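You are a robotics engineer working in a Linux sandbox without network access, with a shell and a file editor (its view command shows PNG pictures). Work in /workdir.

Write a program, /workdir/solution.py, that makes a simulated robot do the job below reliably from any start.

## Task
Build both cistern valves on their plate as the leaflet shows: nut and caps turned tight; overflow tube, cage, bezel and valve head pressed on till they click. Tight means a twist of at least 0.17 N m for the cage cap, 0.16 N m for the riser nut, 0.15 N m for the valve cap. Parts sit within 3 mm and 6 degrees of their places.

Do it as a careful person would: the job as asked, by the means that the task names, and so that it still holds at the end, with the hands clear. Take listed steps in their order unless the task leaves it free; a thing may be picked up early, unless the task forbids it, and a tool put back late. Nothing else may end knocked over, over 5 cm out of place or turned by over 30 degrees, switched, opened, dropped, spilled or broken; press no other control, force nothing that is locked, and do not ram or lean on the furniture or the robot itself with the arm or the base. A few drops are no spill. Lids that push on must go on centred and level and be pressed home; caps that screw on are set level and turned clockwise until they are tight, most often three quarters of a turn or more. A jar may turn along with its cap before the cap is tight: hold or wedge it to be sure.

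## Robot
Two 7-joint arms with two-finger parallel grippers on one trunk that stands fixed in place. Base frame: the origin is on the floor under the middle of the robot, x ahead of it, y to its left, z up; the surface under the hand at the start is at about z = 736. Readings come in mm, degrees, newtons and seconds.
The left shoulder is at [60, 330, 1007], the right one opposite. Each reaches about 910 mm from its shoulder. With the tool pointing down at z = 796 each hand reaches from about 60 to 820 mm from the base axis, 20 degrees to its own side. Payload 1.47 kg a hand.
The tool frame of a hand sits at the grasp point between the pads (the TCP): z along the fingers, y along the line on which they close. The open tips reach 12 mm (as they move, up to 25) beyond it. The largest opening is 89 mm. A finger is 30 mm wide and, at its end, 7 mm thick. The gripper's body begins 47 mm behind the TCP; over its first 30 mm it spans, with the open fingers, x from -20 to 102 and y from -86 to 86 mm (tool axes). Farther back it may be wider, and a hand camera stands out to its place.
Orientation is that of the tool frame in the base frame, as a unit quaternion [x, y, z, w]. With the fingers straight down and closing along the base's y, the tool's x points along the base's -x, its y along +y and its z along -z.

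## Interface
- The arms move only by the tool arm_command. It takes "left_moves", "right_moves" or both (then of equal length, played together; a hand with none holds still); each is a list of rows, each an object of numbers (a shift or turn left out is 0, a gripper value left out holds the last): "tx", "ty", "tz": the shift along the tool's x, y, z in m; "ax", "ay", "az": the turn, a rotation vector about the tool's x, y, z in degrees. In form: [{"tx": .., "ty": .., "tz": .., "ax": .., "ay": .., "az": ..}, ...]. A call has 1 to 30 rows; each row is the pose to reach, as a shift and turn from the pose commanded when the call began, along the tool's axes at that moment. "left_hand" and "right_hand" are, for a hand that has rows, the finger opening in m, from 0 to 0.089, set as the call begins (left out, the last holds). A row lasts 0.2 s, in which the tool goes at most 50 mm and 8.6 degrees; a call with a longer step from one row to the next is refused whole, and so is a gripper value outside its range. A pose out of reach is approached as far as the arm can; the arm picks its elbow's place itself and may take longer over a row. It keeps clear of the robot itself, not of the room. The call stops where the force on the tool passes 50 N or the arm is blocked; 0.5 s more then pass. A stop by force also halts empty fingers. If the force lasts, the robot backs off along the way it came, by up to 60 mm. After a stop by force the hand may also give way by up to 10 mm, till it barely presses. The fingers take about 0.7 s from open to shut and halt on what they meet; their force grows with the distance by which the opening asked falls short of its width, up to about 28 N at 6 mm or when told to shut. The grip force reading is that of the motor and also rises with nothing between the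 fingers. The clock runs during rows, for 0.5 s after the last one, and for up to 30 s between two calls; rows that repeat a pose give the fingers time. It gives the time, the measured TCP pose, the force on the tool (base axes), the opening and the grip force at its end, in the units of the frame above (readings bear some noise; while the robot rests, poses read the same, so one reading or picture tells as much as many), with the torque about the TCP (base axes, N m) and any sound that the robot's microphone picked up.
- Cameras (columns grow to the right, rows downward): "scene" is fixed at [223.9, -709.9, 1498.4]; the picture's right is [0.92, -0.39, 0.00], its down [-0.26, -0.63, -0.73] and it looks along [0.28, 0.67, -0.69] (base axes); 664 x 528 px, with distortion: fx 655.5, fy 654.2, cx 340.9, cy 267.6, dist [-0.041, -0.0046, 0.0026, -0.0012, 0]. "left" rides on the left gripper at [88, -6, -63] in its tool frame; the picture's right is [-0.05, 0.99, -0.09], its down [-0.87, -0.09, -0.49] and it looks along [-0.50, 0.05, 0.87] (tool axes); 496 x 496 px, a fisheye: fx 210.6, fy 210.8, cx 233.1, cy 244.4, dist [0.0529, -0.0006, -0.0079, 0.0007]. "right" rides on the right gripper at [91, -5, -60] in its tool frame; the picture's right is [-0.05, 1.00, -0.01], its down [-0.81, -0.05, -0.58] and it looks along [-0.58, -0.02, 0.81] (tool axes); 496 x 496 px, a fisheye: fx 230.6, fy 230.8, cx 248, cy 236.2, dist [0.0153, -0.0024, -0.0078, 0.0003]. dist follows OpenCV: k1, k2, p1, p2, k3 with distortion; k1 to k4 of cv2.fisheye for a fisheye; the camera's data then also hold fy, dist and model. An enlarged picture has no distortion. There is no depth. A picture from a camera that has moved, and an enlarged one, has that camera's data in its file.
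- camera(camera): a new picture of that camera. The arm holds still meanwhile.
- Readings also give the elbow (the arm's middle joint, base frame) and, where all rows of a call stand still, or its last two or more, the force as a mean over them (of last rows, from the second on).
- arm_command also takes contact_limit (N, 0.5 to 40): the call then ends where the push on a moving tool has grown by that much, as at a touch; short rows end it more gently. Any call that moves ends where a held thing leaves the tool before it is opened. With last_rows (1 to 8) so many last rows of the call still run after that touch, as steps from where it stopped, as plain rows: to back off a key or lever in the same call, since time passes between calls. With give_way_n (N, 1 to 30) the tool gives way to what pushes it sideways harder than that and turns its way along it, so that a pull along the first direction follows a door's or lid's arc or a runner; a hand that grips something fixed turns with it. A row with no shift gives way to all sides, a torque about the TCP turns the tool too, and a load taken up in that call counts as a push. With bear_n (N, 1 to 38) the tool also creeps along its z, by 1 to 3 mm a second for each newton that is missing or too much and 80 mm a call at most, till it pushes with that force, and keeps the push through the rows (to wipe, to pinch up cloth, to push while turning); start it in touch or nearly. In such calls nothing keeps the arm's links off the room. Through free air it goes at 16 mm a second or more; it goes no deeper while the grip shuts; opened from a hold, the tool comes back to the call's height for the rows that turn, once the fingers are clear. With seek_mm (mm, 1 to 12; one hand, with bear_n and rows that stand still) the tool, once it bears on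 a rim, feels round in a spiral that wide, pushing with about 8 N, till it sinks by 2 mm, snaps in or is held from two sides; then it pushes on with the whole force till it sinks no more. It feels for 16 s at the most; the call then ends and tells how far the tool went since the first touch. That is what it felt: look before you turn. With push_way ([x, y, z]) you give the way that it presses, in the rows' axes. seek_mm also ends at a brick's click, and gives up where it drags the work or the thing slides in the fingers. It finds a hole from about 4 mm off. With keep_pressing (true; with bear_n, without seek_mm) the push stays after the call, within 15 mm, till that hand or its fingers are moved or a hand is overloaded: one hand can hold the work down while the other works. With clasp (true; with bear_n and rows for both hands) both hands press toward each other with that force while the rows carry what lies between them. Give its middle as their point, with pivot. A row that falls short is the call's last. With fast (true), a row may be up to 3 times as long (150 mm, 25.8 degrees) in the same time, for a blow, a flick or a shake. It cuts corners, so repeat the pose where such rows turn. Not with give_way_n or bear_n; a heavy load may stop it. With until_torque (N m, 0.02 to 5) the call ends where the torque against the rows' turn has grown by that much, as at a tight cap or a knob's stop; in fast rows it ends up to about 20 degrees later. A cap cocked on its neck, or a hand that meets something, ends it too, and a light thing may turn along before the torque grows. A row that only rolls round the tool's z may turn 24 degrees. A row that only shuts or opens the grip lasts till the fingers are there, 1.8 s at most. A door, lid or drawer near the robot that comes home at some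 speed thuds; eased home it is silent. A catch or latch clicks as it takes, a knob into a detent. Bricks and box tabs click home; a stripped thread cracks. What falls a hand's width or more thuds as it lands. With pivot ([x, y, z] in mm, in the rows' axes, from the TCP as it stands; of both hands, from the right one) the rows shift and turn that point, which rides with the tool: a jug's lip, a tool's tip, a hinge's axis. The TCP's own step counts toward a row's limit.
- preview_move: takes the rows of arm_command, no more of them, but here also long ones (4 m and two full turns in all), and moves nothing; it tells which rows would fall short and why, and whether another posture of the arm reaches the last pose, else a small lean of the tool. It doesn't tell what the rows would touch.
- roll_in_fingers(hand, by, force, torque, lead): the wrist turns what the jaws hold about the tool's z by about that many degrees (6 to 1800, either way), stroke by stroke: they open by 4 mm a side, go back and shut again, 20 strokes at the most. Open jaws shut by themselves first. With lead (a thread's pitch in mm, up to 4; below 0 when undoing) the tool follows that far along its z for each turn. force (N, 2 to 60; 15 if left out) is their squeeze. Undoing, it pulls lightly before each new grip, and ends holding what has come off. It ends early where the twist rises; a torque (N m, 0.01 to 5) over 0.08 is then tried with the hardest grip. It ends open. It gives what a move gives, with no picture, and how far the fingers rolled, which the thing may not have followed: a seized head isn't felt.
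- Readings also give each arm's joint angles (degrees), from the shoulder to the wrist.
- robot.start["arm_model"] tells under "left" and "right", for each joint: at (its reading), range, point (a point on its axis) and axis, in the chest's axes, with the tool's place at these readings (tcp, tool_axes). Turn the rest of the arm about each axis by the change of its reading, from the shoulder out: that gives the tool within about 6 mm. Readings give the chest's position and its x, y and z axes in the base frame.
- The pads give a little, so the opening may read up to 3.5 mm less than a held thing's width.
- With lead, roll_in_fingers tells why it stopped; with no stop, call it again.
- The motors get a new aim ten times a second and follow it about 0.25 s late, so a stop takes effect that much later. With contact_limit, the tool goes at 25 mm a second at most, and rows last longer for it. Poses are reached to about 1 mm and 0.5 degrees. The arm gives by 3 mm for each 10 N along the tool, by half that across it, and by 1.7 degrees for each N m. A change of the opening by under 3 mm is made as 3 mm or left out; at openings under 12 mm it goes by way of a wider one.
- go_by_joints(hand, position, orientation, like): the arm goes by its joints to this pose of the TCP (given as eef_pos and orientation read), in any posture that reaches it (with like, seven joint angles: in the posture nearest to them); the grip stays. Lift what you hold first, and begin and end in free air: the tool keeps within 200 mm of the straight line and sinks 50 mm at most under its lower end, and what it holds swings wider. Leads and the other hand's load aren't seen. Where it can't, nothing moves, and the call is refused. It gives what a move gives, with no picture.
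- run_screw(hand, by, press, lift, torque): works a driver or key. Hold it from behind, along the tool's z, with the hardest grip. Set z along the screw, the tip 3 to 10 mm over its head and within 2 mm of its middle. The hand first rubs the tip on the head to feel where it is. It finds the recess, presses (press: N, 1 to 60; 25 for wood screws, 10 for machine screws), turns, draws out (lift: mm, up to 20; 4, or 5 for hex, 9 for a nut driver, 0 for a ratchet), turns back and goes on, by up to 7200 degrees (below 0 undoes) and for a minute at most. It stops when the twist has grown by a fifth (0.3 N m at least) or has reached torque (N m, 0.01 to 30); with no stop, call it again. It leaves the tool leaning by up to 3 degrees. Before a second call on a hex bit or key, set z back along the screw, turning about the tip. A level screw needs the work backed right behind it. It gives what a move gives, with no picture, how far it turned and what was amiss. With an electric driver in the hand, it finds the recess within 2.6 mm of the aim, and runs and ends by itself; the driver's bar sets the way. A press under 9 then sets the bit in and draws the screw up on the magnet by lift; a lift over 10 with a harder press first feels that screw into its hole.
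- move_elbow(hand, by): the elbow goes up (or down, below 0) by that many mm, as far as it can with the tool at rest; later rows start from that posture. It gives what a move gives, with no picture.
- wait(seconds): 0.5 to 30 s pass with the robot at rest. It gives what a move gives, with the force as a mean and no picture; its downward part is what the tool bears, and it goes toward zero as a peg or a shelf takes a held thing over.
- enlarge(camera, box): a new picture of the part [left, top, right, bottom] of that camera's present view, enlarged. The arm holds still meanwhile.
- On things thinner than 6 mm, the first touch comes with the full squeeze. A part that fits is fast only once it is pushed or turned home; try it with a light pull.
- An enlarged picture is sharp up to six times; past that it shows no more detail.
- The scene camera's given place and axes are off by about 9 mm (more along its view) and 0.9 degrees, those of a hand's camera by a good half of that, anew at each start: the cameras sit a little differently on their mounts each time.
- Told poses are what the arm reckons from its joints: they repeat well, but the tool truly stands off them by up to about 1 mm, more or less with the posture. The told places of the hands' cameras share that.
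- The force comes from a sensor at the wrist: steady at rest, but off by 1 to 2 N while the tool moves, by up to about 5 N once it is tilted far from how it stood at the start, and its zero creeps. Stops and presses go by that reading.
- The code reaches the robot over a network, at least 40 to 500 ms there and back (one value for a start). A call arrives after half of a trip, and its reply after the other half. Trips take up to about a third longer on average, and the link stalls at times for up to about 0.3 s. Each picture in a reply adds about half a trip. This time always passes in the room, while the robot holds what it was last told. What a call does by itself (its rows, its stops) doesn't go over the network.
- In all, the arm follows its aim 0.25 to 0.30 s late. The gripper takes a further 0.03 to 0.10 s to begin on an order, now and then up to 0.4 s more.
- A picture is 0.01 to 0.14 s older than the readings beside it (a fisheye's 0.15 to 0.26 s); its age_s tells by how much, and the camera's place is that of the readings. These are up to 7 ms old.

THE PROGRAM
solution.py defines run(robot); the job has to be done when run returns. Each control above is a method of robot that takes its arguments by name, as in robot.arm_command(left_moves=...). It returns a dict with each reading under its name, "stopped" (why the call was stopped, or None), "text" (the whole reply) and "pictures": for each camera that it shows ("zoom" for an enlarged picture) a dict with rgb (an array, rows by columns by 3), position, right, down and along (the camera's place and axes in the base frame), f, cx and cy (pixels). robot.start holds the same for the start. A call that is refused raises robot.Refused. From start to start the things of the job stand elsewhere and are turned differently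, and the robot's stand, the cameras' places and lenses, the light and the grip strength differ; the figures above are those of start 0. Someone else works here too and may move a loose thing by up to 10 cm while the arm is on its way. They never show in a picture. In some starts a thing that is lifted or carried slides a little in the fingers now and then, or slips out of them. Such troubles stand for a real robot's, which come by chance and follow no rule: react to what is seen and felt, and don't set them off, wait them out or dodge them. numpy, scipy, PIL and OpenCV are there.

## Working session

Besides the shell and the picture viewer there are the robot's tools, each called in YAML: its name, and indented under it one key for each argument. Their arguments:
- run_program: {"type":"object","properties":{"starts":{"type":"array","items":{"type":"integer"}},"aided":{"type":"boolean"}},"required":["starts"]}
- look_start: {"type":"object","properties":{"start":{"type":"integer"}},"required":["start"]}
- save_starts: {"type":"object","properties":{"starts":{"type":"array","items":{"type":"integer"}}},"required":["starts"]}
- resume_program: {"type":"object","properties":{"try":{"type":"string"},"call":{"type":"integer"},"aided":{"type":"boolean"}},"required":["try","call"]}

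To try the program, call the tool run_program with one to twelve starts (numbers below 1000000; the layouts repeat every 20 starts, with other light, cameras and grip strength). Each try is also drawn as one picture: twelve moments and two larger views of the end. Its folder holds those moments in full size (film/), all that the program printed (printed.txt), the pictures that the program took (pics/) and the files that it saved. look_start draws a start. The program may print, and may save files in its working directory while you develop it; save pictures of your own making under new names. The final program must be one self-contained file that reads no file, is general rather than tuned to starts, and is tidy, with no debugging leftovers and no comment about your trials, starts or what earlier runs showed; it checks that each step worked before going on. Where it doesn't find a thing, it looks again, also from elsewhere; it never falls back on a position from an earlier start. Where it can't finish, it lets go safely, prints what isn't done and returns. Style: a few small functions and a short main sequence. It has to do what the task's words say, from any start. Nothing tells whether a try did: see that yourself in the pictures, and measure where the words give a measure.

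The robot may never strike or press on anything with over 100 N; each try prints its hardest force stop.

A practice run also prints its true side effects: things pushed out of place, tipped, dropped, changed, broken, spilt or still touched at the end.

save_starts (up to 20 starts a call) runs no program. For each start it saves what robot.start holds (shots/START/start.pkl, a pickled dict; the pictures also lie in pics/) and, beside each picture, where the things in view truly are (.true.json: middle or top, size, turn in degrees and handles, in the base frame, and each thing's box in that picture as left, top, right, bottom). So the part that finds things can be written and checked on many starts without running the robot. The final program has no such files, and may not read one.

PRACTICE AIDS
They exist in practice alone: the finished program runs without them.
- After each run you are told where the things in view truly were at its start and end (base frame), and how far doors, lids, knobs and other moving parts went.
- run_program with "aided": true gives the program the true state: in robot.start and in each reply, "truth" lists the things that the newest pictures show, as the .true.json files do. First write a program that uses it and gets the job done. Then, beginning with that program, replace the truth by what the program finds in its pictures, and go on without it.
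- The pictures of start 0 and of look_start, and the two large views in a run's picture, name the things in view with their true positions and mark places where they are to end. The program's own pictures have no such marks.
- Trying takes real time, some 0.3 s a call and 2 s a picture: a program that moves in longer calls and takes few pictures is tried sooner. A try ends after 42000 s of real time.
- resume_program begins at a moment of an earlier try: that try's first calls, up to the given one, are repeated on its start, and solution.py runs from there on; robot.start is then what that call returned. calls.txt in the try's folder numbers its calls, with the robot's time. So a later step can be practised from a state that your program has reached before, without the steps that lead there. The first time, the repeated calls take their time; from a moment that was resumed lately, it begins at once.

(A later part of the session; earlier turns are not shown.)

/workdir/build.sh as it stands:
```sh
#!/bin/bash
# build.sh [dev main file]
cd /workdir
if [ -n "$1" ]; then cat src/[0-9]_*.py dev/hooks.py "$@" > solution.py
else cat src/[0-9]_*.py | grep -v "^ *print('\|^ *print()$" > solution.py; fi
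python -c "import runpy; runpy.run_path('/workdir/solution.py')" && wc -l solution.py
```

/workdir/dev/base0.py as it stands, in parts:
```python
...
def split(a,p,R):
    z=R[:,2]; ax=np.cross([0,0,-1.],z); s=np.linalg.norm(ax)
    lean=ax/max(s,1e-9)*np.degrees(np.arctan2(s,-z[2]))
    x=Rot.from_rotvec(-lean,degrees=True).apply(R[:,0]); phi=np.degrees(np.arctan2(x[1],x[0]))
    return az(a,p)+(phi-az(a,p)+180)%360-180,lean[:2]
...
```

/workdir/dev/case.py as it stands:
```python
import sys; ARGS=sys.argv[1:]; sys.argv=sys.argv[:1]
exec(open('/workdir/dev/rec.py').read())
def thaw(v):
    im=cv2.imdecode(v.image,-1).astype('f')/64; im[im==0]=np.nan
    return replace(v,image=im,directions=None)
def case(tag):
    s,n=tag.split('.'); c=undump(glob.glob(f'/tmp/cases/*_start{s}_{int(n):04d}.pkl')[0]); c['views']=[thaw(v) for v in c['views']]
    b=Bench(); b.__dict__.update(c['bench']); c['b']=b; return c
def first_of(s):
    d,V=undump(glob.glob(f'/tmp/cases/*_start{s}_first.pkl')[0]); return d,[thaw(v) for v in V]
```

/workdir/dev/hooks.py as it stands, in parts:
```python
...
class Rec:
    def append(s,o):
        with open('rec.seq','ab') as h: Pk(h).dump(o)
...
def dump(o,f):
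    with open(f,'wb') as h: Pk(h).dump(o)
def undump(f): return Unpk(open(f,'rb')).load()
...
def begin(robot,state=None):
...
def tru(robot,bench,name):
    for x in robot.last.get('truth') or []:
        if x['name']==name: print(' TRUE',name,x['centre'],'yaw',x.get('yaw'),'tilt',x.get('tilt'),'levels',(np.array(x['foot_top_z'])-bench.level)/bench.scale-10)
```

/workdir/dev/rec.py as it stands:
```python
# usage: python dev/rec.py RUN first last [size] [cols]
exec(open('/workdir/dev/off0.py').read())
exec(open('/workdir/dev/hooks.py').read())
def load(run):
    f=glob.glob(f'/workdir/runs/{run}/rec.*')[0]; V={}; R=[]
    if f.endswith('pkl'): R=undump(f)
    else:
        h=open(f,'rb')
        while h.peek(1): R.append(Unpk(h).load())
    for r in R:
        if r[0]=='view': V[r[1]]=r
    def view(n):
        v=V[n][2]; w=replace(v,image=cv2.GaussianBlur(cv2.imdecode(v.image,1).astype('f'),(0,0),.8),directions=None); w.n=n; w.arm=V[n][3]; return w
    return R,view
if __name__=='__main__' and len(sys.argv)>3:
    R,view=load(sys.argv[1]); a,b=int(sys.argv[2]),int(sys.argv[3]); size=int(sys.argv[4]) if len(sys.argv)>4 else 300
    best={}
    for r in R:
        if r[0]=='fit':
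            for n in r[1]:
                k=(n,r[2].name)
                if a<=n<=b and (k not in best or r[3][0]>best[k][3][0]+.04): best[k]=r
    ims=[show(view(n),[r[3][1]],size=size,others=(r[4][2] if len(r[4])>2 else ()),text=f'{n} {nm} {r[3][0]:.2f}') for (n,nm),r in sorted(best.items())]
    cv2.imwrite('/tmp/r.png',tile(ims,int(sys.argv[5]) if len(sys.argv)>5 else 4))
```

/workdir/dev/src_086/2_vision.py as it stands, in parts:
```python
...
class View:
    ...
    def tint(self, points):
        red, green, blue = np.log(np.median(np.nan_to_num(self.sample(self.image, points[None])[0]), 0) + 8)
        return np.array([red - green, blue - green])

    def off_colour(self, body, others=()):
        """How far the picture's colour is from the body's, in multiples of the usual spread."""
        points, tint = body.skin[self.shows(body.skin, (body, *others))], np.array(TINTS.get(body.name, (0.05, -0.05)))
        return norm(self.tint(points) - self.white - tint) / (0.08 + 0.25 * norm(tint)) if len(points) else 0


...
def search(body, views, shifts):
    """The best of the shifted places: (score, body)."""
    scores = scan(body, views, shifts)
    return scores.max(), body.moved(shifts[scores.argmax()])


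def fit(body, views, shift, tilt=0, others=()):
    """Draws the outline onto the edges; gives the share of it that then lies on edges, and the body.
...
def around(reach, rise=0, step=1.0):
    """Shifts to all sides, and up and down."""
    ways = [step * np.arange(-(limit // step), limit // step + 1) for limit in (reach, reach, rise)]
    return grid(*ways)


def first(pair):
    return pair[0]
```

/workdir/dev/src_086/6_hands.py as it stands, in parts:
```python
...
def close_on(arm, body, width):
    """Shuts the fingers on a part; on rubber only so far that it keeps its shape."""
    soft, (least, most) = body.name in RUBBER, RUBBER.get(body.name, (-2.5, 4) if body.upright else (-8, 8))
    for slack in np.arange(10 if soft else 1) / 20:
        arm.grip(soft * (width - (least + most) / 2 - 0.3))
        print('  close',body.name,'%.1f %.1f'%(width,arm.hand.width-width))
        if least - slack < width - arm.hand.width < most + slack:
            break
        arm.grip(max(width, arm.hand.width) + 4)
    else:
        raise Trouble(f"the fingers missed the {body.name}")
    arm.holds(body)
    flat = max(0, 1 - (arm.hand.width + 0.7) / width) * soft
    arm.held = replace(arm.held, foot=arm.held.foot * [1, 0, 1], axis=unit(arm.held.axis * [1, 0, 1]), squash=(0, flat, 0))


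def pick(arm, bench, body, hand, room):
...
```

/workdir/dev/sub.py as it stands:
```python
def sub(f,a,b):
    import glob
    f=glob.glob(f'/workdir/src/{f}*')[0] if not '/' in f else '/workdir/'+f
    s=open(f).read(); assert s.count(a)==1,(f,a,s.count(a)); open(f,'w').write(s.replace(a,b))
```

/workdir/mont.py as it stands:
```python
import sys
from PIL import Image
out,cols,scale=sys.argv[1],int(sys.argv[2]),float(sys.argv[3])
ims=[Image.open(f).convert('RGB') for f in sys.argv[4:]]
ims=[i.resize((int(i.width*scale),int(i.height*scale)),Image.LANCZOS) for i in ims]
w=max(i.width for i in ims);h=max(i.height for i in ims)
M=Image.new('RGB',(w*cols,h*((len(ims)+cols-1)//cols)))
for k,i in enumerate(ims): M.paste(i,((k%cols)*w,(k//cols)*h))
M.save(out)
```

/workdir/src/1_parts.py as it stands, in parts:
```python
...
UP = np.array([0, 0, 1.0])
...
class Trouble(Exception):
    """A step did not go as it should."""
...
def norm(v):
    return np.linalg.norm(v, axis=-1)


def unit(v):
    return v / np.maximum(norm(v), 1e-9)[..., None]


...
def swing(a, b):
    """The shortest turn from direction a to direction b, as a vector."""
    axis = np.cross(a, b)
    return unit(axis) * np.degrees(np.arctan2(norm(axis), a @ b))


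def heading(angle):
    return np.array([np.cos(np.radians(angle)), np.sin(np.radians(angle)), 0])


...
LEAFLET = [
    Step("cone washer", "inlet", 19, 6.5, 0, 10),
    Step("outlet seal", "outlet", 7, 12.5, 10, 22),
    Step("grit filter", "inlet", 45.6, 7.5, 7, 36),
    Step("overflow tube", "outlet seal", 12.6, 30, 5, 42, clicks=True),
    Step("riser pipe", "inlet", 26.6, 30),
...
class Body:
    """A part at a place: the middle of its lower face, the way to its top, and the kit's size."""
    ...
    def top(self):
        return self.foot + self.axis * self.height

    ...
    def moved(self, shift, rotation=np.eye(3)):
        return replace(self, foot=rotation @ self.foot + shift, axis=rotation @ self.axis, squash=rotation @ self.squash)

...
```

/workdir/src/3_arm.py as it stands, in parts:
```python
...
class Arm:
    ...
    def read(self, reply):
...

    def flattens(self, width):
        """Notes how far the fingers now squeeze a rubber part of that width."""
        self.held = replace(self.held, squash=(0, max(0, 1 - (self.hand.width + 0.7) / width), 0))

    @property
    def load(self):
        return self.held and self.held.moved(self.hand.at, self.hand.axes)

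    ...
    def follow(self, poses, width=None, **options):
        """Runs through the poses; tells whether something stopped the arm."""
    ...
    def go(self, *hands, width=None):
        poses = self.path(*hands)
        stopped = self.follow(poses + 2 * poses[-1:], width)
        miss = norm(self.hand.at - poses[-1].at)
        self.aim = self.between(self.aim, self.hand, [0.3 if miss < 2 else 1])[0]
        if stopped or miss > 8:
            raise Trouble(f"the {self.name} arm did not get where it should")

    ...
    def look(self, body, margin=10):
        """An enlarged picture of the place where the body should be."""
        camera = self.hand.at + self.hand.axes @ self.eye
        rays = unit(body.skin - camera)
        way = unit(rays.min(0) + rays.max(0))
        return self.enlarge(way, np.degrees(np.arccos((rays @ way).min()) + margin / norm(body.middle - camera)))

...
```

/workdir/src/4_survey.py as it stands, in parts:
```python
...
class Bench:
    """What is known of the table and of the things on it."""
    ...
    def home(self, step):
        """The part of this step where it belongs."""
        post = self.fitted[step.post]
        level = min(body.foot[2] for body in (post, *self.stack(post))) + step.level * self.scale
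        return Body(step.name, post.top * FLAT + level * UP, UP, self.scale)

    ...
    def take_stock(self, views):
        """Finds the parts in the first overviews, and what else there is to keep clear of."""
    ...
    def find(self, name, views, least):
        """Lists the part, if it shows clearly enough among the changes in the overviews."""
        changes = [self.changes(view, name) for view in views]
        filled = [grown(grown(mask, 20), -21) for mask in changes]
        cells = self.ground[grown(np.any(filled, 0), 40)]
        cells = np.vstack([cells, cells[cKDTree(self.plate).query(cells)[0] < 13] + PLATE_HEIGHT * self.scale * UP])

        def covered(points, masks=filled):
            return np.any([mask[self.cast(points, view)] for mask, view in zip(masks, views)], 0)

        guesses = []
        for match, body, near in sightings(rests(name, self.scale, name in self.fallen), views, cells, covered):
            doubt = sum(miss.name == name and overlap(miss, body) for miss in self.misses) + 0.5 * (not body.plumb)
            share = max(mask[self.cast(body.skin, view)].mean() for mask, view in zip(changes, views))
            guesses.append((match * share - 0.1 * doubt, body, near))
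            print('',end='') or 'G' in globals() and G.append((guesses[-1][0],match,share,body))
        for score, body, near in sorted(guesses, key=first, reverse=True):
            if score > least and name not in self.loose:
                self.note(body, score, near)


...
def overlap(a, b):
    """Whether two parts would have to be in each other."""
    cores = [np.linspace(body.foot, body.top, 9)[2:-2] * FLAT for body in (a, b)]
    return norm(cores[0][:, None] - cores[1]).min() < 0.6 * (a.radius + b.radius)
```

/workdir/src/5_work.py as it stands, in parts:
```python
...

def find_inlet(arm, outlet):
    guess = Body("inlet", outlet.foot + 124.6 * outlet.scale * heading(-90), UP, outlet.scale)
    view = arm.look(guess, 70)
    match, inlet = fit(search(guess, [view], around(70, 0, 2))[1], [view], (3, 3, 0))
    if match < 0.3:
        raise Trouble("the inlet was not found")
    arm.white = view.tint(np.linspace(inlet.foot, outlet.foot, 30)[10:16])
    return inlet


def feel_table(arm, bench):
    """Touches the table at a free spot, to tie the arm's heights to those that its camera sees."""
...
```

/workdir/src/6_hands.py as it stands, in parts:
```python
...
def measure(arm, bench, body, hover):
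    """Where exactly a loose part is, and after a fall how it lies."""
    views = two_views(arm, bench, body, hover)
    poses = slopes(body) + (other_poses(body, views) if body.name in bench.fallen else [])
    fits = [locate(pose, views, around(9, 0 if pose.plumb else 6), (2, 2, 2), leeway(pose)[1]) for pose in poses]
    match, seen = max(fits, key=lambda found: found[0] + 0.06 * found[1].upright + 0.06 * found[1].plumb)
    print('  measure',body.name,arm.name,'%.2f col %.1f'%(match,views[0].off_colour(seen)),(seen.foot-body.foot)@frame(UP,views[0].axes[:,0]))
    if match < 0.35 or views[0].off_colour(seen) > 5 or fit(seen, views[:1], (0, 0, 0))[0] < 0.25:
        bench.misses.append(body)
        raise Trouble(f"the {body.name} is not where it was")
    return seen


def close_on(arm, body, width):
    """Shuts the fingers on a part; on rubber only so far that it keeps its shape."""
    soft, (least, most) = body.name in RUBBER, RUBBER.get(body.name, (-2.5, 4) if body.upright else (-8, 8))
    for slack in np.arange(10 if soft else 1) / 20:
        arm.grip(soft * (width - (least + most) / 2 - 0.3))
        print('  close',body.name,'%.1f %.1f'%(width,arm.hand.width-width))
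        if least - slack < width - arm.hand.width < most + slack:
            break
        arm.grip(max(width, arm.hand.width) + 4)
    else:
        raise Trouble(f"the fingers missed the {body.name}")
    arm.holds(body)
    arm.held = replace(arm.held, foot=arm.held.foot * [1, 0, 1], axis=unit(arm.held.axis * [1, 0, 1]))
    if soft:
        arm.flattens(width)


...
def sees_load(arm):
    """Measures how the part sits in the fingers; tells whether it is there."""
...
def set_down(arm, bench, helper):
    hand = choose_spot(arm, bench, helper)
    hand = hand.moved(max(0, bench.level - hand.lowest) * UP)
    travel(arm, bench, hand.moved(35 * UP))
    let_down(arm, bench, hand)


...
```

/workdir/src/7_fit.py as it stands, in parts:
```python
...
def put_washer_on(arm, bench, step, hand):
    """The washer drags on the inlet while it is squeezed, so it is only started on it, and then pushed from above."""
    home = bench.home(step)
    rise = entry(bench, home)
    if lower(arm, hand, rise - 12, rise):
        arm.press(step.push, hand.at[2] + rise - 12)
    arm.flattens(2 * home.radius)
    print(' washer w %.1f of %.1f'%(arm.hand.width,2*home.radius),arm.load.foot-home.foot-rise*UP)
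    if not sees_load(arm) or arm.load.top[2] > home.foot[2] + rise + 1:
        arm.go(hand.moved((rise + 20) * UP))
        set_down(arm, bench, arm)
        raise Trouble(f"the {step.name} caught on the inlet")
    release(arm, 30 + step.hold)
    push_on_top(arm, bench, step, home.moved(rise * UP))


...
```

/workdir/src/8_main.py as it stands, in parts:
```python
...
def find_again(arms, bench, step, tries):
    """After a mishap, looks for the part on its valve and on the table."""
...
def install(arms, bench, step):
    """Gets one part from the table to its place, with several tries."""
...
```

```bash
cd /workdir; python - <<'E'
exec(open('/workdir/dev/sub.py').read())
sub('7_','''    arm.flattens(2 * home.radius)
    print(' washer w %.1f of %.1f'%(arm.hand.width,2*home.radius),arm.load.foot-home.foot-rise*UP)
    if not sees_load(arm) or arm.load.top[2] > home.foot[2] + rise + 1:
        arm.go(hand.moved((rise + 20) * UP))
        set_down(arm, bench, arm)
        raise''','''    print(' washer w %.1f of %.1f'%(arm.hand.width,2*home.radius),arm.load.foot-home.foot-rise*UP)
    if arm.hand.at[2] > hand.at[2] + rise - 9:
        arm.go(arm.aim.moved(30 * UP))
        raise''')
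sub('3_','''    def flattens(self, width):
        """Notes how far the fingers now squeeze a rubber part of that width."""
        self.held = replace(self.held, squash=(0, max(0, 1 - (self.hand.width + 0.7) / width), 0))

''','')
sub('6_','''    arm.held = replace(arm.held, foot=arm.held.foot * [1, 0, 1], axis=unit(arm.held.axis * [1, 0, 1]))
    if soft:
        arm.flattens(width)
''','''    arm.held = replace(arm.held, foot=arm.held.foot * [1, 0, 1], axis=unit(arm.held.axis * [1, 0, 1]),
                       squash=(0, soft * (1 - (arm.hand.width + 0.7) / width), 0))
''')
E
grep -n "squash=" src/*.py dev/src_086/*.py
cat > dev/m_w.py <<'E'
STATE='/workdir/runs/088_start126/state129.pkl'
def run(robot):
    try:
        robot,arms,bench=begin(robot,STATE); robot.n=168
        for a in arms: a.aim=a.hand
        arm=arms[1]; step=LEAFLET[0]
        arm.held=Body(step.name,np.array([.2,.4,27.4]),np.array([0,0,-1.]),bench.scale,(0,.1,0)); del bench.loose[step.name]
        arm.follow([arm.aim]); print(arm.hand.at, arm.force)
        arm.go(arm.aim.moved(30*UP))
        find_again(arms,bench,step,1)
        install(arms,bench,step)
        tru(robot,bench,step.name)
    except Exception:
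        traceback.print_exc(file=sys.stdout)
    print(' '*4000)
E
./build.sh dev/m_w.py; ls runs/088_start126/first.pkl; ls /tmp/cases | head -3; ls /tmp/cases | wc -l; cat dev/cases.py dev/refind.py dev/surv.py
```

```text
src/1_parts.py:288:        return replace(self, foot=rotation @ self.foot + shift, axis=rotation @ self.axis, squash=rotation @ self.squash)
src/6_hands.py:148:                       squash=(0, soft * (1 - (arm.hand.width + 0.7) / width), 0))
src/6_hands.py:203:    body, arm.held = replace(arm.load, squash=(0, 0, 0)), None
dev/src_086/1_parts.py:280:        return replace(self, foot=rotation @ self.foot + shift, axis=rotation @ self.axis, squash=rotation @ self.squash)
dev/src_086/6_hands.py:144:    arm.held = replace(arm.held, foot=arm.held.foot * [1, 0, 1], axis=unit(arm.held.axis * [1, 0, 1]), squash=(0, flat, 0))
dev/src_086/6_hands.py:199:    body, arm.held = replace(arm.load, squash=(0, 0, 0)), None
1902 solution.py
088_start124_0154.pkl
088_start124_0368.pkl
088_start124_0406.pkl
236
# python dev/cases.py RUN : stores each search for a fallen part as a case, with the truth
import sys; RUN=sys.argv[1]; sys.argv=sys.argv[:1]
exec(open('/workdir/dev/rec.py').read())
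R,view=load(RUN); d="runs/"+RUN
ns=[r[1] for r in R if r[0]=='view']; lev={r[1]:r[2] for r in R if r[0]=='mosaic'}; TR={r[1]:r[4] for r in R if r[0]=='view'}
steps=[(int(l.split('call ')[1].split(',')[0]),l[3:].split(' at call')[0]) for l in open(d+'/printed.txt') if l.startswith('== ')]
def mos(n):
    v=mosaic([view(k) for k in ns[ns.index(-n)-5:ns.index(-n)+1]],lev[n])
    return replace(v,image=cv2.imencode('.png',np.nan_to_num(np.clip(v.image*64,1,65000)).astype('u2'),[cv2.IMWRITE_PNG_COMPRESSION,1])[1])
ST=[r for r in R if r[0]=='stock']
dump((ST[0][2],[mos(n) for n in ST[0][1]]),f'/tmp/cases/{RUN}_first.pkl')
groups={}
for st in ST[1:]: groups.setdefault(st[1][0],[]).append(st)
cases={}
for g in groups.values():
    st=g[-1]; name=[s for n,s in steps if n<-st[1][0]][-1]
    T=[x for n in st[1] for k in ns[ns.index(-n)-5:ns.index(-n)+1] for x in TR[k] or [] if x['name']==name]
    T=T[-1] if T else None
    key=(name,tuple(np.round(T['centre'])) if T else 0 if name not in('riser nut','valve head','valve cap') else st[1][0])
    c=cases.setdefault(key,dict(name=name,T=T,bench=g[0][2],views=[],n=-st[1][0],got=[]))
    if len(st[1])>len(c['views']): c['views']=st[1]
    c['got'].append(st[2]['loose'].get(name))
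for c in cases.values():
    T=c['T']; e=lambda x:'none' if x is None else '%.0f'%norm((x.middle-T['centre'])[:2]) if T else str(x.middle[:2].round())
    if not T or len(c['got'])>1 or e(c['got'][0])=='none' or float(e(c['got'][0]))>5:
        b=Bench(); b.__dict__.update(c['bench'])
        print(RUN[-3:],c['n'],c['name'],*((T['centre'][:2],'z%.0f'%(T['foot_top_z'][0]-b.level),'t%s'%T.get('tilt'),'plate%.0f'%norm((b.plate-T['centre'])[:,:2]).min()) if T else ()),'got',*map(e,c['got']),flush=True)
    c['views']=[mos(n) for n in c['views']]; dump(c,f"/tmp/cases/{RUN}_{c['n']:04d}.pkl"); c['views']=None
exec(open('/workdir/dev/case.py').read())
last=None
for tag in ARGS:
    c=case(tag); b=c['b']; name=c['name']
    if last!=tag[:3]: d,F=first_of(tag[:3]); last=tag[:3]
    b.first_views,b.first_places=F,d['loose']; b.loose.pop(name,None); b.misses=[]; others=set(b.loose)
    p=np.array(c['T']['centre']) if c['T'] else c['got'][0].middle if c['got'][0] is not None else np.zeros(3)
    t0=time.time()
    for k in range(2,len(c['views'])+1,2):
        G=[]; b.find(name,c['views'][:k],.3 if k<8 else .1)
        if name in b.loose: break
    e=lambda x:norm((x.middle-p)[:2]); tl=lambda x:np.degrees(np.arccos(np.clip(x.axis[2],-1,1)))
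    s=lambda g:'%.0f:%.2f m%.2f s%.2f t%.0f'%(e(g[-1]),*g[:3],tl(g[-1]))
    G.sort(key=first,reverse=True); x=b.loose.get(name)
    print(tag,name,'t%s'%c['T'].get('tilt') if c['T'] else '?','k%d/%d %.0fs'%(k,len(c['views']),time.time()-t0),'NONE' if x is None else 'OK' if e(x)<12 else 'WRONG',[s(g) for g in G if e(g[-1])<12][:1],[s(g) for g in G if e(g[-1])>=12][:1],others-set(b.loose) or '',flush=True)
# python dev/surv.py RUN... : replays the first take_stock offline
import sys; runs=sys.argv[1:]; sys.argv=sys.argv[:1]
exec(open('/workdir/dev/rec.py').read())
def survey(run,which=0):
    R,view=load(run); ns=[r[1] for r in R if r[0]=='view']; lev={r[1]:r[2] for r in R if r[0]=='mosaic'}
    st=[r for r in R if r[0]=='stock'][which]; V=[]
    for n in st[1]:
        i=ns.index(-n); V.append(mosaic([view(k) for k in ns[i-5:i+1]],lev[n]))
    b=Bench(); b.__dict__.update(st[2]); return b,V
if __name__=='__main__':
  for run in runs:
    b,V=survey(run); b.loose={}; b.fallen=set(); b.misses=[]; b.spots=b.clutter=np.zeros((0,3)); G=[]
    _s=sightings
    def sightings(*a):
        r=_s(*a); G.extend((m-0.03*v[0].off_colour(x)**2,x) for m,x,v in r); return r
    t0=time.time(); b.take_stock(V,[s.name for s in LEAFLET]); sightings=_s
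    T=truth(int(run.split('start')[1])%20); out=[]
    for s in LEAFLET:
        x=b.loose.get(s.name)
        if x is None: out.append(s.name+' MISSING'); continue
        sc=max(m for m,y in G if y is x); fa=max([m for m,y in G if y.name==x.name and not any(overlap(y,z) for z in b.loose.values())],default=0)
        e=norm((x.middle-T[s.name]['centre'])[:2]) if s.name in T else -1
        out.append('%s %.0f/%.0f%s'%(s.name.split()[-1][:4],100*sc,100*fa,' ERR%.0f'%e if e>5 else '?' if e<0 else ''))
    print(run,'%.0fs'%(time.time()-t0),', '.join(out),flush=True)ls: cannot access 'runs/088_start126/first.pkl': No such file or directory
```

resume_program:
  try: "086_start126"
  call: 168
  aided: true

```text
start 126: the program ran to its end; ended at 232 s after 2 calls; force stops 0; side effects: fill washer is still touched; picture: runs/089_start126/film.png
truly, at the start (base frame, mm): outlet seal middle [649.0, 81.0, 752.0], turned 80.0 degrees; half flush float middle [339.0, 466.0, 756.0], turned -56.0 degrees; float spacer middle [433.0, -242.0, 752.0], turned 44.0 degrees; full flush float middle [468.0, 250.0, 752.0], turned -99.0 degrees; ring button middle [498.0, 327.0, 755.0], turned 92.0 degrees; centre button middle [375.0, 168.0, 757.0], turned 9.0 degrees; cone washer middle [517.0, -160.0, 747.0], turned -20.0 degrees; grit filter middle [355.0, -12.0, 754.0], turned -117.0 degrees; riser pipe middle [458.0, 80.0, 791.0], turned 164.0 degrees; float stop middle [646.0, -15.0, 750.0], turned -160.0 degrees; fill float middle [502.0, -306.0, 765.0], turned -179.0 degrees; diaphragm middle [566.0, 468.0, 751.0], turned 113.0 degrees; overflow tube middle [357.0, 254.0, 761.0], turned -160.0 degrees; valve cage middle [842.0, 349.0,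 779.0], turned -24.0 degrees; cage cap middle [356.0, 360.0, 756.0], turned -159.0 degrees; button bezel middle [675.0, 174.0, 758.0], turned 44.0 degrees
truly, at the end (base frame, mm): outlet seal middle [649.0, 81.0, 752.0], turned 80.0 degrees; half flush float middle [339.0, 466.0, 756.0], turned -56.0 degrees; float spacer middle [433.0, -242.0, 752.0], turned 44.0 degrees; full flush float middle [468.0, 250.0, 752.0], turned -99.0 degrees; ring button middle [498.0, 327.0, 755.0], turned 92.0 degrees; centre button middle [375.0, 168.0, 757.0], turned 9.0 degrees; cone washer middle [551.0, 7.0, 835.0], turned 25.0 degrees; grit filter middle [355.0, -12.0, 754.0], turned -117.0 degrees; riser pipe middle [458.0, 80.0, 791.0], turned 164.0 degrees; float stop middle [646.0, -15.0, 750.0], turned -160.0 degrees; fill float middle [502.0, -306.0, 765.0], turned -179.0 degrees; diaphragm middle [566.0, 468.0, 751.0], turned 113.0 degrees; overflow tube middle [357.0, 254.0, 761.0], turned -160.0 degrees; valve cage middle [842.0, 349.0, 779.0], turned -24.0 degrees; cage cap middle [356.0, 360.0, 756.0], turned -159.0 degrees; button bezel middle [675.0, 174.0, 758.0], turned 44.0 degrees
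```

```bash
cd /workdir; cut -c1-250 runs/089_start126/printed.txt | head -40
```

```text
[548.89   5.19 827.87] [-1.6  0.  11.3]
Traceback (most recent call last):
  File "solution.py", line 1896, in run
    arm.go(arm.aim.moved(30*UP))
    ~~~~~~^^^^^^^^^^^^^^^^^^^^^^
  File "solution.py", line 679, in go
    raise Trouble(f"the {self.name} arm did not get where it should")
<run_path>.Trouble: the right arm did not get where it should
                                                                                                                                                                                                                                                          
```

```bash
cd /workdir; python - <<'E'
import sys; sys.argv=sys.argv[:1]
exec(open('/workdir/dev/case.py').read())
d,V=undump('/tmp/cases/088_start126_first.pkl'); dump(V,'/workdir/runs/088_start126/first.pkl')
E
sed -i 's/robot.n=168/robot.n=169/' dev/m_w.py; ./build.sh dev/m_w.py
```

```text
1902 solution.py
```

resume_program:
  try: "086_start126"
  call: 169
  aided: true

```text
start 126: the program ran to its end; ended at 328 s after 73 calls; force stops 0; side effects: none; picture: runs/090_start126/film.png
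truly, at the start (base frame, mm): outlet seal middle [649.0, 81.0, 752.0], turned 80.0 degrees; half flush float middle [339.0, 466.0, 756.0], turned -56.0 degrees; float spacer middle [433.0, -242.0, 752.0], turned 44.0 degrees; full flush float middle [468.0, 250.0, 752.0], turned -99.0 degrees; ring button middle [498.0, 327.0, 755.0], turned 92.0 degrees; centre button middle [375.0, 168.0, 757.0], turned 9.0 degrees; cone washer middle [517.0, -160.0, 747.0], turned -20.0 degrees; grit filter middle [355.0, -12.0, 754.0], turned -117.0 degrees; riser pipe middle [458.0, 80.0, 791.0], turned 164.0 degrees; float stop middle [646.0, -15.0, 750.0], turned -160.0 degrees; fill float middle [502.0, -306.0, 765.0], turned -179.0 degrees; diaphragm middle [566.0, 468.0, 751.0], turned 113.0 degrees; overflow tube middle [357.0, 254.0, 761.0], turned -160.0 degrees; valve cage middle [842.0, 349.0, 779.0], turned -24.0 degrees; cage cap middle [356.0, 360.0, 756.0], turned -159.0 degrees; button bezel middle [675.0, 174.0, 758.0], turned 44.0 degrees
truly, at the end (base frame, mm): outlet seal middle [649.0, 81.0, 752.0], turned 80.0 degrees; half flush float middle [339.0, 466.0, 756.0], turned -56.0 degrees; float spacer middle [433.0, -242.0, 752.0], turned 44.0 degrees; full flush float middle [468.0, 250.0, 752.0], turned -99.0 degrees; ring button middle [498.0, 327.0, 755.0], turned 92.0 degrees; centre button middle [375.0, 168.0, 757.0], turned 9.0 degrees; cone washer middle [549.0, 6.0, 778.0], turned 14.0 degrees; grit filter middle [355.0, -12.0, 754.0], turned -117.0 degrees; riser pipe middle [458.0, 80.0, 791.0], turned 164.0 degrees; float stop middle [646.0, -15.0, 750.0], turned -160.0 degrees; fill float middle [502.0, -306.0, 765.0], turned -179.0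 degrees; diaphragm middle [566.0, 468.0, 751.0], turned 113.0 degrees; overflow tube middle [357.0, 254.0, 761.0], turned -160.0 degrees; valve cage middle [842.0, 349.0, 779.0], turned -24.0 degrees; cage cap middle [356.0, 360.0, 756.0], turned -159.0 degrees; button bezel middle [675.0, 174.0, 758.0], turned 44.0 degrees
```

```bash
cd /workdir; cut -c1-250 runs/090_start126/printed.txt | head -50
```

```text
[549.09   5.39 827.97] [0.4 0.5 0.5]
  fit loc [172] 0.31 cone washer [549.31   4.79 830.56] ax[-0.03  0.2 ] s1.071 [-0.03  0.07 -0.01]
  LOAD cone washer right 0.31 [-0.07  0.03 -0.01]
  held [ 0.2  0.4 27.4] [0. 0.] [([-2.7, -2.3, -9.4], 30)] q [44.0, 30.1, -11.6, 94.3, 6.6, 56.4, -10.2]
 spot [ 651.8  -365.6   766.61] [0.   0.   3.94]
  #176 247s arm_ r {'contact_limit': 3} 19 [652.3, -365.6, 772.4] F [-0.1, 0.1, 0.6] M [-0.01, 0.01, 0.01] w 30.4 14.1 stopped in row 12 (right hand): the force on the tool changed by as much as 
 grip right [ 652.19 -366.36  766.13] [0.   0.   3.51] w 30.8 22 cone washer
  fit loc [184, 181] 0.88 cone washer [ 651.75 -365.32  740.05] ax[0. 0.] s1.071 [-0.44  1.04  0.84]
  measure cone washer right 0.88 col 0.2 [-1.05 -0.4   0.84]
  #187 263s arm_ r {'contact_limit': 3} 11 [652.1, -365.0, 765.5] F [0.0, 0.0, 0.5] M [0.0, -0.03, 0.01] w 52.4 0.3 stopped in row 9 (right hand): the force on the tool changed by as much as  
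  press #189 [  2.   756.21] 61.4:4(-2,1) 61.5:1(-0,0) drift [0.1 0. ]
  TOUCH cone washer right -0.75 table 0.09
  #191 268s arm_ r {'right_hand': 0.0264} 1 [652.4, -365.1, 770.1] F [-0.1, 0.0, 0.7] M [-0.03, -0.02, 0.0] w 26.4 2.9  
  close cone washer 30.8 -4.4
  fit loc [193] 0.81 cone washer [ 651.46 -365.49  769.09] ax[ 0.11 -0.08] s1.071 [ 0.    0.07 -0.31]
  LOAD cone washer right 0.81 [-0.07  0.01 -0.31]
  held [-0.33 -0.07 27.08] [ 0.11 -0.03] [([-0.5, -0.5, -3.9], 0)] q [15.1, 37.0, -22.1, 96.5, 17.4, 49.9, -14.2]
  fit loc [199, 196] 0.83 inlet [549.36   5.56 750.3 ] ax[ 0. -0.] s1.071 [ 0.22 -0.12 -0.9 ]
  measure inlet right 0.83 [ 0.22  0.12 -0.9 ]
  fit loc [200] 0.81 cone washer [548.64   5.23 831.74] ax[0.07 0.24] s1.071 [ 0.06 -0.1  -0.25]
  LOAD cone washer right 0.81 [ 0.12  0.   -0.25]
  held [-0.33  0.05 27.32] [ 0.15 -0.06] [([-0.4, -0.7, -4.2], 0)] q [42.9, 29.8, -10.1, 94.4, 5.9, 56.3, 1.0]
  #207 287s arm_ r {'contact_limit': 3} 1 [549.1, 5.8, 840.4] F [-0.2, 0.0, 0.5] M [-0.03, -0.02, 0.0] w 26.0 2.3 stopped in row 1 (right hand): the force on the tool changed by as much as  
  lower #207 [28.26 40.26] 42.7<0.6> 41.8<0.7> 40.5<0.7> 40.1<0.6>1(0) 40.1<0.5>2(0) 38.4<0.8>1(0) end [-0.69 -0.25]
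  press #213 [ 10.   826.23] 35.3:1(-0,0) 34.0:5(-2,-0) 30.7:0(1,0) 28.5:-0(1,0) 26.6:0(0,-0) 26.8:0(1,-0) drift [-0.1  0. ]
 washer w 29.6 of 30.8 [ -0.88  -0.26 -11.46]
  lower #231 [-44.26   0.   -40.26] 2.4<0.5> 1.6<0.6> 0.3<0.8> -0.0<0.3> -0.3<0.5> -1.7<0.4> -2.8<0.5> -3.8<0.7> -38.1<0.5> -38.7<0.8> -39.9<0.2> -40.5<1.1>0(1) -40.6<0.5>1(1) -40.6<0.5>3(1) end [0.46 0.06]
  press #238 [ 14.   799.63] 3.2:5(1,0) 3.2:8(-0,1) 3.1:11(-1,-0) 3.0:13(-0,1) 2.9:15(-0,-0) 2.9:18(-1,0) 3.4:2(-0,-0) drift [-0.3 -0.1]
  #240 326s arm_ r {'right_hand': 0.0408} 1 [549.1, 6.0, 811.3] F [-0.2, 0.2, 0.2] M [-0.02, -0.02, 0.0] w 40.4 0.0  
  fit loc [242] 0.76 cone washer [549.43   5.53 769.7 ] ax[-0.41  0.9 ] s1.071 [ 0.07 -0.03 -0.95]
  fit [242] 0.16 inlet [549.38   5.33 750.44] ax[ 0. -0.] s1.071
 after 0.76 col 0.4 [ 0.07 -0.03 -0.95] right cone washer hid 0.16
 TRUE cone washer [549.0, 6.0, 778.0] yaw 14.0 tilt 0 levels [22.5  29.97]
 TRUE cone washer [549.0, 6.0, 778.0] yaw 14.0 tilt 0 levels [22.5  29.97]
                                                                                                                                                                                                                                                          
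```

```bash
cd /workdir; cat > dev/surv.py <<'E'
# python dev/surv.py START... : replays the first take_stock offline
exec(open('/workdir/dev/case.py').read())
_s=sightings
def sightings(*a):
    r=_s(*a); G.extend((m,x) for m,x,v in r); return r
for st in ARGS:
    d,V=first_of(st); b=Bench(); b.level,b.scale,b.fitted=d['level'],d['scale'],d['fitted']; G=[]
    t0=time.time(); b.take_stock(V); out=[]
    for s in LEAFLET:
        x=b.loose.get(s.name)
        if x is None: out.append(s.name+' MISSING'); continue
        sc=max(m for m,y in G if y is x); fa=max([m for m,y in G if y.name==x.name and not any(overlap(y,z) for z in b.loose.values())],default=0)
        o=d['loose'].get(s.name)
        out.append('%s %.0f/%.0f%s'%(s.name.split()[-1][:4],100*sc,100*fa,' NEW' if o is None else ' DIFF%.0f,%.0f'%(norm(x.middle-o.middle),norm(swing(x.axis,o.axis))) if norm(x.middle-o.middle)>2 or x.axis@o.axis<.99 else ''))
    print(st,'%.0fs'%(time.time()-t0),', '.join(out),len(b.clutter),len(d['clutter']),len(b.spots),len(d['spots']),flush=True)
E
export OMP_NUM_THREADS=1; (python dev/surv.py 124 126 130 131 132 > /tmp/s1.txt 2>&1 &) ; python dev/surv.py 133 134 135 136 137 > /tmp/s2.txt 2>&1; sleep 10; cat /tmp/s1.txt /tmp/s2.txt
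```

```text
124 71s wash 49/22, seal 73/2, filt 32/8, tube 52/25, pipe 69/21, floa 70/-2, nut 62/14, spac 72/-13, stop 59/-2, floa 76/-3, floa 68/-2, cage 53/21, head 60/12, cap 56/17, diap 58/-5, beze 59/13, cap 56/-5, butt 58/8, butt 72/23 5017 5015 1296 1296
126 63s wash 60/19, seal 69/-3, filt 32/6, tube 60/-2, pipe 70/8, floa 63/-4, nut 62/9, spac 71/-13, stop 61/-2, floa 79/-11, floa 65/-4, cage 50/-20, head 65/9, cap 58/13, diap 54/-3, beze 50/8, cap 56/-10, butt 54/3, butt 69/21 2704 2700 1166 1166
130 64s wash 68/9, seal 58/0, filt 46/7, tube 59/11, pipe 51/14, floa 78/0, nut 52/0, spac 69/0, stop 62/0, floa 72/0, floa 71/-10, cage 52/0, head 62/0, cap 55/0, diap 47/0, beze 49/7, cap 62/-14, butt 70/0, butt 72/8 3777 3774 1158 1158
131 59s wash 47/17, seal 57/-6, filt 32/2, tube 42/11, pipe 60/18, floa 73/-6, nut 48/13, spac 67/-16, stop 50/-5, floa 56/1, floa 68/-6, cage 47/0, head 66/12, cap 48/13, diap 36/-13, beze 37/11, cap 48/-13, butt 50/4, butt 53/26 2575 2572 1047 1047
133 41s wash 71/23, seal 68/1, filt 41/4, tube 48/21, pipe 68/15, floa 71/-1, nut 59/16, spac 80/-14, stop 57/4, floa 70/-2, floa 67/-4, cage 53/-11, head 70/13, cap 58/16, diap 67/-0, beze 56/13, cap 58/-8, butt 57/4, butt 72/24 2914 2912 1119 1119
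134 56s wash 68/20, seal 61/7, filt 41/8, tube 51/0, pipe 60/-6, floa 69/-1, nut 58/17, spac 67/-15, stop 54/-4, floa 64/-4, floa 63/-6, cage 53/7, head 62/14, cap 65/13, diap 56/-5, beze 45/11, cap 53/-8, butt 58/3, butt 63/23 3454 3456 1170 1170
135 49s wash 61/18, seal 63/1, filt 27/11, tube 65/0, pipe 65/7, floa 79/-3, nut 64/14, spac 69/-12, stop 62/-2, floa 74/-11, floa 80/-7, cage 51/-5, head 63/12, cap 46/11, diap 63/-8, beze 53/11, cap 52/-9, butt 60/6, butt 69/24 2583 2583 1063 1063
136 55s wash 54/26, seal 70/2, filt 29/6, tube 58/29, pipe 70/35, floa 77/-5, nut 61/17, spac 78/-7, stop 54/8, floa 74/-7, floa 79/4, cage 51/-4, head 65/13, cap 62/16, diap 74/-6, beze 63/15, cap 61/-6, butt 59/11, butt 72/21 2918 2912 1102 1102
137 66s wash 62/19, seal 63/9, filt 45/7, tube 62/13, pipe 75/24, floa 67/-2, nut 56/9, spac 63/-14, stop 62/-8, floa 67/-7, floa 74/6, cage 49/-35, head 69/11, cap 66/8, diap 58/-7, beze 59/6, cap 59/-8, butt 63/1, butt 72/19 2886 2885 1256 1256
```

```bash
cd /workdir; cat /tmp/s1.txt | tail -1; python - <<'E'
exec(open('/workdir/dev/sub.py').read())
sub('4_','''            print('',end='') or 'G' in globals() and G.append((guesses[-1][0],match,share,body))
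''','')
sub('6_','''    if match < 0.35 or views[0].off_colour(seen) > 5 or fit(seen, views[:1], (0, 0, 0))[0] < 0.25:
''','''    least = 0.35 if seen.plumb or seen.long else 0.5
    if match < least or views[0].off_colour(seen) > 5 or fit(seen, views[:1], (0, 0, 0))[0] < 0.25:
''')
sub('5_','''def find_inlet(arm, outlet):
    guess = Body("inlet", outlet.foot + 124.6 * outlet.scale * heading(-90), UP, outlet.scale)
    view = arm.look(guess, 70)
    match, inlet = fit(search(guess, [view], around(70, 0, 2))[1], [view], (3, 3, 0))
    if match < 0.3:
        raise Trouble("the inlet was not found")
    arm.white = view.tint(np.linspace(inlet.foot, outlet.foot, 30)[10:16])
    return inlet
''','''def find_inlet(arm, outlet):
    """Looks all round the outlet for the plate's other post, and notes the plate's tint between the two."""
    for angle in (-90, -30, -150, 30, 150, 90):
        guess = Body("inlet", outlet.foot + 124.6 * outlet.scale * heading(angle), UP, outlet.scale)
        view = arm.look(guess, 70)
        match, inlet = fit(search(guess, [view], around(70, 0, 2))[1], [view], (3, 3, 0))
        if match > 0.3:
            arm.white = view.tint(np.linspace(inlet.foot, outlet.foot, 30)[10:16])
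            return inlet
    raise Trouble("the inlet was not found")
''')
E
sed -i 's/P=0.7/P=0.5/' dev/m_d.py; ./build.sh dev/m_d.py; cat dev/drops.py dev/st.sh dev/mont.py; du -sh runs
```

```text
132 47s wash 43/0, seal 54/0, filt 32/-1, tube 67/20, pipe 52/30, floa 73/-9, nut 61/0, spac 59/0, stop 60/0, floa 62/0, floa 54/1, cage 45/26, head 61/0, cap 54/0, diap 31/-13, beze 51/10, cap 40/-15, butt 67/0, butt 49/0 3958 3952 1201 1201
1941 solution.py
import re,sys,glob
tot=bad=0
for d in sorted(d for p in sys.argv[1:] for d in glob.glob(f'/workdir/runs/{p}*')):
    t=open(d+'/printed.txt',errors='ignore').read(); out=[]
    for m in re.finditer(r'== (.*?) at call (\d+).*?(?=\n== |\Z)',t,re.S):
        ev=[]
        for l in m[0].split('\n'):
            if 'TESTDROP' in l: ev.append('D'+l.split('height ')[1]); tot+=1
            elif l.startswith('At the') and 'test drop' not in l:
                x=re.sub(r'^At the [a-z ]*: ','',l).replace(m[1],'').replace('the ','').strip()
                for a,b in (('is not where it was.','gone'),('is nowhere to be seen.','nowhere'),('no way to take .','noway')): x=x.replace(a,b)
                ev.append(re.sub(r'stopped in row \d+ \(\w+ hand\)','',x)[:44])
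            elif l.startswith('Stopped'): ev.append('FAIL'); bad+=1
            elif l.startswith(' NOGRIP'): ev.append('ng')
            elif 'too high' in l: ev.append('high')
            elif 'Error' in l: ev.append(l[:60])
        c=[]
        for e in ev:
            if c and c[-1][0]==e: c[-1][1]+=1
            else: c.append([e,1])
        if ev: out.append(f"{m[1].split()[0] if 'float' in m[1].split()[-1] or 'button' in m[1].split()[-1] else m[1].split()[-1]}{'@'+m[2] if len(ev)>1 else ''}:"+','.join(e+('×%d'%n if n>1 else '') for e,n in c))
    print(d[-12:],' | '.join(out)); print()
print(tot,bad)
#!/bin/bash
# st.sh RUN "step pattern" [n] [exclude] [width]
awk -v p="^== $2" '/^==/{on=($0~p)} on' /workdir/runs/$1/printed.txt | grep -vE "${4:-fit loc}|^ *$" | sed 's/stopped in row \([0-9]*\) ([a-z]* hand): the \(force on the tool changed\|held thing left\|torque grew\)[^{]*/row\1 \2 /; s/ q \[.*//; s/  */ /g; s/\[ /[/g; s/ \]/]/g; s/, / /g' | head -${3:-40} | cut -c1-${5:-230}
import sys,cv2,numpy as np
sys.path.insert(0,'/workdir/dev')
from view import tile
run=sys.argv[1]; ims=[]
for n in sys.argv[2:]:
    im=cv2.imread(f'/workdir/runs/{run}/pics/{int(n):03d}_zoom.png'); im=cv2.resize(im,(320,320),interpolation=cv2.INTER_AREA)
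    im=(255*(im/255.)**.7).astype('u1'); cv2.putText(im,n,(3,14),0,.5,(0,255,255)); ims.append(im)
cv2.imwrite('/tmp/m.png',tile(ims,4))
12G	runs
```

run_program:
  starts: [138,139,140,141]
  aided: true

```text
start 138: the program ran to its end; ended at 3770 s after 2372 calls; force stops 0; side effects: fill diaphragm on the floor; picture: runs/091_start138/film.png
truly, at the start (base frame, mm): outlet seal middle [748.0, -300.0, 746.0], turned -73.0 degrees; half flush float middle [759.0, 353.0, 750.0], turned -103.0 degrees; float spacer middle [513.0, 415.0, 745.0], turned 160.0 degrees; full flush float middle [381.0, -271.0, 745.0], turned -21.0 degrees; ring button middle [588.0, 376.0, 749.0], turned -23.0 degrees; centre button middle [389.0, 449.0, 750.0], turned -102.0 degrees; cone washer middle [675.0, -87.0, 740.0], turned 53.0 degrees; grit filter middle [409.0, -181.0, 748.0], turned -98.0 degrees; riser pipe middle [610.0, -195.0, 785.0], turned -42.0 degrees; float stop middle [417.0, 315.0, 743.0], turned -104.0 degrees; fill float middle [633.0, -11.0, 758.0], turned -29.0 degrees; diaphragm middle [629.0, 443.0, 744.0], turned -173.0 degrees; overflow tube middle [439.0, 69.0, 754.0], turned -171.0 degrees; valve cage middle [506.0, 315.0, 772.0], turned 76.0 degrees; cage cap middle [347.0, -91.0, 749.0], turned -101.0 degrees; button bezel middle [671.0, 88.0, 752.0], turned -118.0 degrees
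truly, at the end (base frame, mm): outlet seal middle [548.0, 109.0, 764.0], turned -33.0 degrees; half flush float middle [548.0, 109.0, 805.0], turned -164.0 degrees; float spacer middle [548.0, 109.0, 828.0], turned 128.0 degrees; full flush float middle [548.0, 109.0, 846.0], turned 9.0 degrees; ring button middle [548.0, 109.0, 914.0], turned -52.0 degrees; centre button middle [547.0, 109.0, 915.0], turned 130.0 degrees; cone washer middle [542.0, -25.0, 771.0], turned 164.0 degrees; grit filter middle [542.0, -25.0, 808.0], turned 64.0 degrees; riser pipe middle [541.0, -25.0, 824.0], turned -27.0 degrees; float stop middle [541.0, -25.0, 791.0], turned -133.0 degrees; fill float middle [541.0, -25.0, 820.0], turned -29.0 degrees; diaphragm middle [732.0, 1204.0, 12.0], turned 84.0 degrees; overflow tube middle [548.0, 109.0, 817.0], turned -142.0 degrees; valve cage middle [547.0, 109.0, 820.0], turned 137.0 degrees; cage cap middle [547.0, 109.0, 884.0], turned -144.0 degrees; button bezel middle [547.0, 109.0, 902.0], turned -88.0 degrees

start 139: the program ran to its end; ended at 4516 s after 2076 calls; force stops 0; side effects: none; picture: runs/091_start139/film.png
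truly, at the start (base frame, mm): outlet seal middle [519.0, -384.0, 756.0], turned 39.0 degrees; half flush float middle [410.0, 368.0, 760.0], turned -173.0 degrees; float spacer middle [587.0, -292.0, 756.0], turned 140.0 degrees; full flush float middle [311.0, 397.0, 756.0], turned -23.0 degrees; ring button middle [417.0, -150.0, 759.0], turned 87.0 degrees; centre button middle [327.0, -159.0, 760.0], turned 0.0 degrees; cone washer middle [403.0, 69.0, 752.0], turned 158.0 degrees; grit filter middle [566.0, 48.0, 758.0], turned 110.0 degrees; riser pipe middle [557.0, 113.0, 791.0], turned -151.0 degrees; float stop middle [327.0, 143.0, 754.0], turned 4.0 degrees; fill float middle [356.0, -38.0, 767.0], turned 137.0 degrees; diaphragm middle [393.0, 470.0, 755.0], turned 66.0 degrees; overflow tube middle [474.0, 229.0, 768.0], turned 103.0 degrees; valve cage middle [291.0, 533.0, 780.0], turned -157.0 degrees; cage cap middle [610.0, 358.0, 759.0], turned 164.0 degrees; button bezel middle [645.0, -175.0, 762.0], turned -41.0 degrees
truly, at the end (base frame, mm): outlet seal middle [510.0, -415.0, 756.0], turned -69.0 degrees; half flush float middle [581.0, 595.0, 760.0], turned 155.0 degrees; float spacer middle [509.0, -102.0, 756.0], turned 38.0 degrees; full flush float middle [532.0, 716.0, 756.0], turned 7.0 degrees; ring button middle [654.0, -439.0, 759.0], turned 46.0 degrees; centre button middle [582.0, -197.0, 760.0], turned -68.0 degrees; cone washer middle [493.0, 15.0, 811.0], turned 119.0 degrees; grit filter middle [437.0, 643.0, 758.0], turned 61.0 degrees; riser pipe middle [593.0, 259.0, 761.0], turned -100.0 degrees; float stop middle [534.0, 427.0, 754.0], turned 66.0 degrees; fill float middle [341.0, 18.0, 767.0], turned 175.0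 degrees; diaphragm middle [556.0, 499.0, 755.0], turned 22.0 degrees; overflow tube middle [509.0, 331.0, 798.0], turned 87.0 degrees; valve cage middle [341.0, 714.0, 804.0], turned 122.0 degrees; cage cap middle [413.0, 571.0, 759.0], turned 172.0 degrees; button bezel middle [630.0, -318.0, 762.0], turned -40.0 degrees

start 140: the program ran to its end; ended at 4498 s after 2160 calls; force stops 0; side effects: none; picture: runs/091_start140/film.png
truly, at the start (base frame, mm): outlet seal middle [352.0, 148.0, 744.0], turned 122.0 degrees; half flush float middle [620.0, -9.0, 748.0], turned 7.0 degrees; float spacer middle [576.0, 354.0, 744.0], turned 172.0 degrees; full flush float middle [394.0, -223.0, 744.0], turned 60.0 degrees; ring button middle [315.0, 52.0, 747.0], turned 123.0 degrees; centre button middle [301.0, -100.0, 749.0], turned 153.0 degrees; cone washer middle [451.0, -97.0, 740.0], turned 16.0 degrees; grit filter middle [359.0, -292.0, 746.0], turned -150.0 degrees; riser pipe middle [523.0, -166.0, 780.0], turned 109.0 degrees; float stop middle [584.0, -221.0, 743.0], turned 152.0 degrees; fill float middle [654.0, -328.0, 756.0], turned 61.0 degrees; diaphragm middle [510.0, -295.0, 744.0], turned -111.0 degrees; overflow tube middle [595.0, 94.0, 752.0], turned -25.0 degrees; valve cage middle [611.0, 493.0, 768.0], turned 26.0 degrees; cage cap middle [636.0, 87.0, 748.0], turned 171.0 degrees; button bezel middle [498.0, 220.0, 750.0], turned -41.0 degrees
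truly, at the end (base frame, mm): outlet seal middle [534.0, -414.0, 744.0], turned 92.0 degrees; half flush float middle [628.0, -127.0, 748.0], turned 24.0 degrees; float spacer middle [364.0, -30.0, 744.0], turned -107.0 degrees; full flush float middle [675.0, -222.0, 744.0], turned 58.0 degrees; ring button middle [364.0, 42.0, 747.0], turned 129.0 degrees; centre button middle [388.0, -606.0, 749.0], turned 112.0 degrees; cone washer middle [481.0, -463.0, 740.0], turned -145.0 degrees; grit filter middle [460.0, -535.0, 746.0], turned -140.0 degrees; riser pipe middle [508.0, -317.0, 780.0], turned 31.0 degrees; float stop middle [571.0, -236.0, 743.0], turned -50.0 degrees; fill float middle [604.0, -318.0, 756.0], turned 61.0 degrees; diaphragm middle [507.0, 522.0, 744.0], turned 48.0 degrees; overflow tube middle [652.0, -486.0, 786.0], turned 141.0 degrees; valve cage middle [460.0, -221.0, 793.0], turned 57.0 degrees; cage cap middle [363.0, 114.0, 748.0], turned -73.0 degrees; button bezel middle [484.0, 282.0, 750.0], turned 37.0 degrees

start 141: the program ran to its end; ended at 3785 s after 2107 calls; force stops 0; side effects: none; picture: runs/091_start141/film.png
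truly, at the start (base frame, mm): outlet seal middle [369.0, -340.0, 740.0], turned -61.0 degrees; half flush float middle [668.0, -175.0, 744.0], turned 117.0 degrees; float spacer middle [528.0, -521.0, 740.0], turned 84.0 degrees; full flush float middle [597.0, -430.0, 740.0], turned -10.0 degrees; ring button middle [438.0, 221.0, 743.0], turned 143.0 degrees; centre button middle [321.0, -424.0, 744.0], turned 123.0 degrees; cone washer middle [548.0, 130.0, 735.0], turned 42.0 degrees; grit filter middle [707.0, 114.0, 742.0], turned -158.0 degrees; riser pipe middle [472.0, -191.0, 776.0], turned 167.0 degrees; float stop middle [663.0, -92.0, 738.0], turned 174.0 degrees; fill float middle [424.0, 132.0, 751.0], turned -77.0 degrees; diaphragm middle [607.0, -87.0, 739.0], turned 87.0 degrees; overflow tube middle [332.0, 98.0, 748.0], turned 176.0 degrees; valve cage middle [777.0, 219.0, 764.0], turned -137.0 degrees; cage cap middle [385.0, 331.0, 743.0], turned 14.0 degrees; button bezel middle [399.0, -74.0, 745.0], turned 24.0 degrees
truly, at the end (base frame, mm): outlet seal middle [513.0, 18.0, 757.0], turned -59.0 degrees; half flush float middle [513.0, 19.0, 795.0], turned 12.0 degrees; full flush float middle [513.0, 18.0, 834.0], turned 90.0 degrees; ring button middle [512.0, 18.0, 897.0], turned 84.0 degrees; centre button middle [512.0, 19.0, 898.0], turned -122.0 degrees; cone washer middle [505.0, -106.0, 764.0], turned 1.0 degrees; grit filter middle [504.0, -106.0, 798.0], turned 96.0 degrees; riser pipe middle [504.0, -106.0, 813.0], turned 164.0 degrees; float stop middle [504.0, -106.0, 782.0], turned 96.0 degrees; fill float middle [504.0, -106.0, 809.0], turned -11.0 degrees; diaphragm middle [505.0, -106.0, 871.0], turned 115.0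 degrees; overflow tube middle [513.0, 18.0, 806.0], turned -7.0 degrees; valve cage middle [513.0, 19.0, 809.0], turned -17.0 degrees; cage cap middle [513.0, 19.0, 869.0], turned 139.0 degrees; button bezel middle [513.0, 19.0, 886.0], turned -68.0 degrees; riser nut middle [504.0, -106.0, 764.0], turned 47.0 degrees
```

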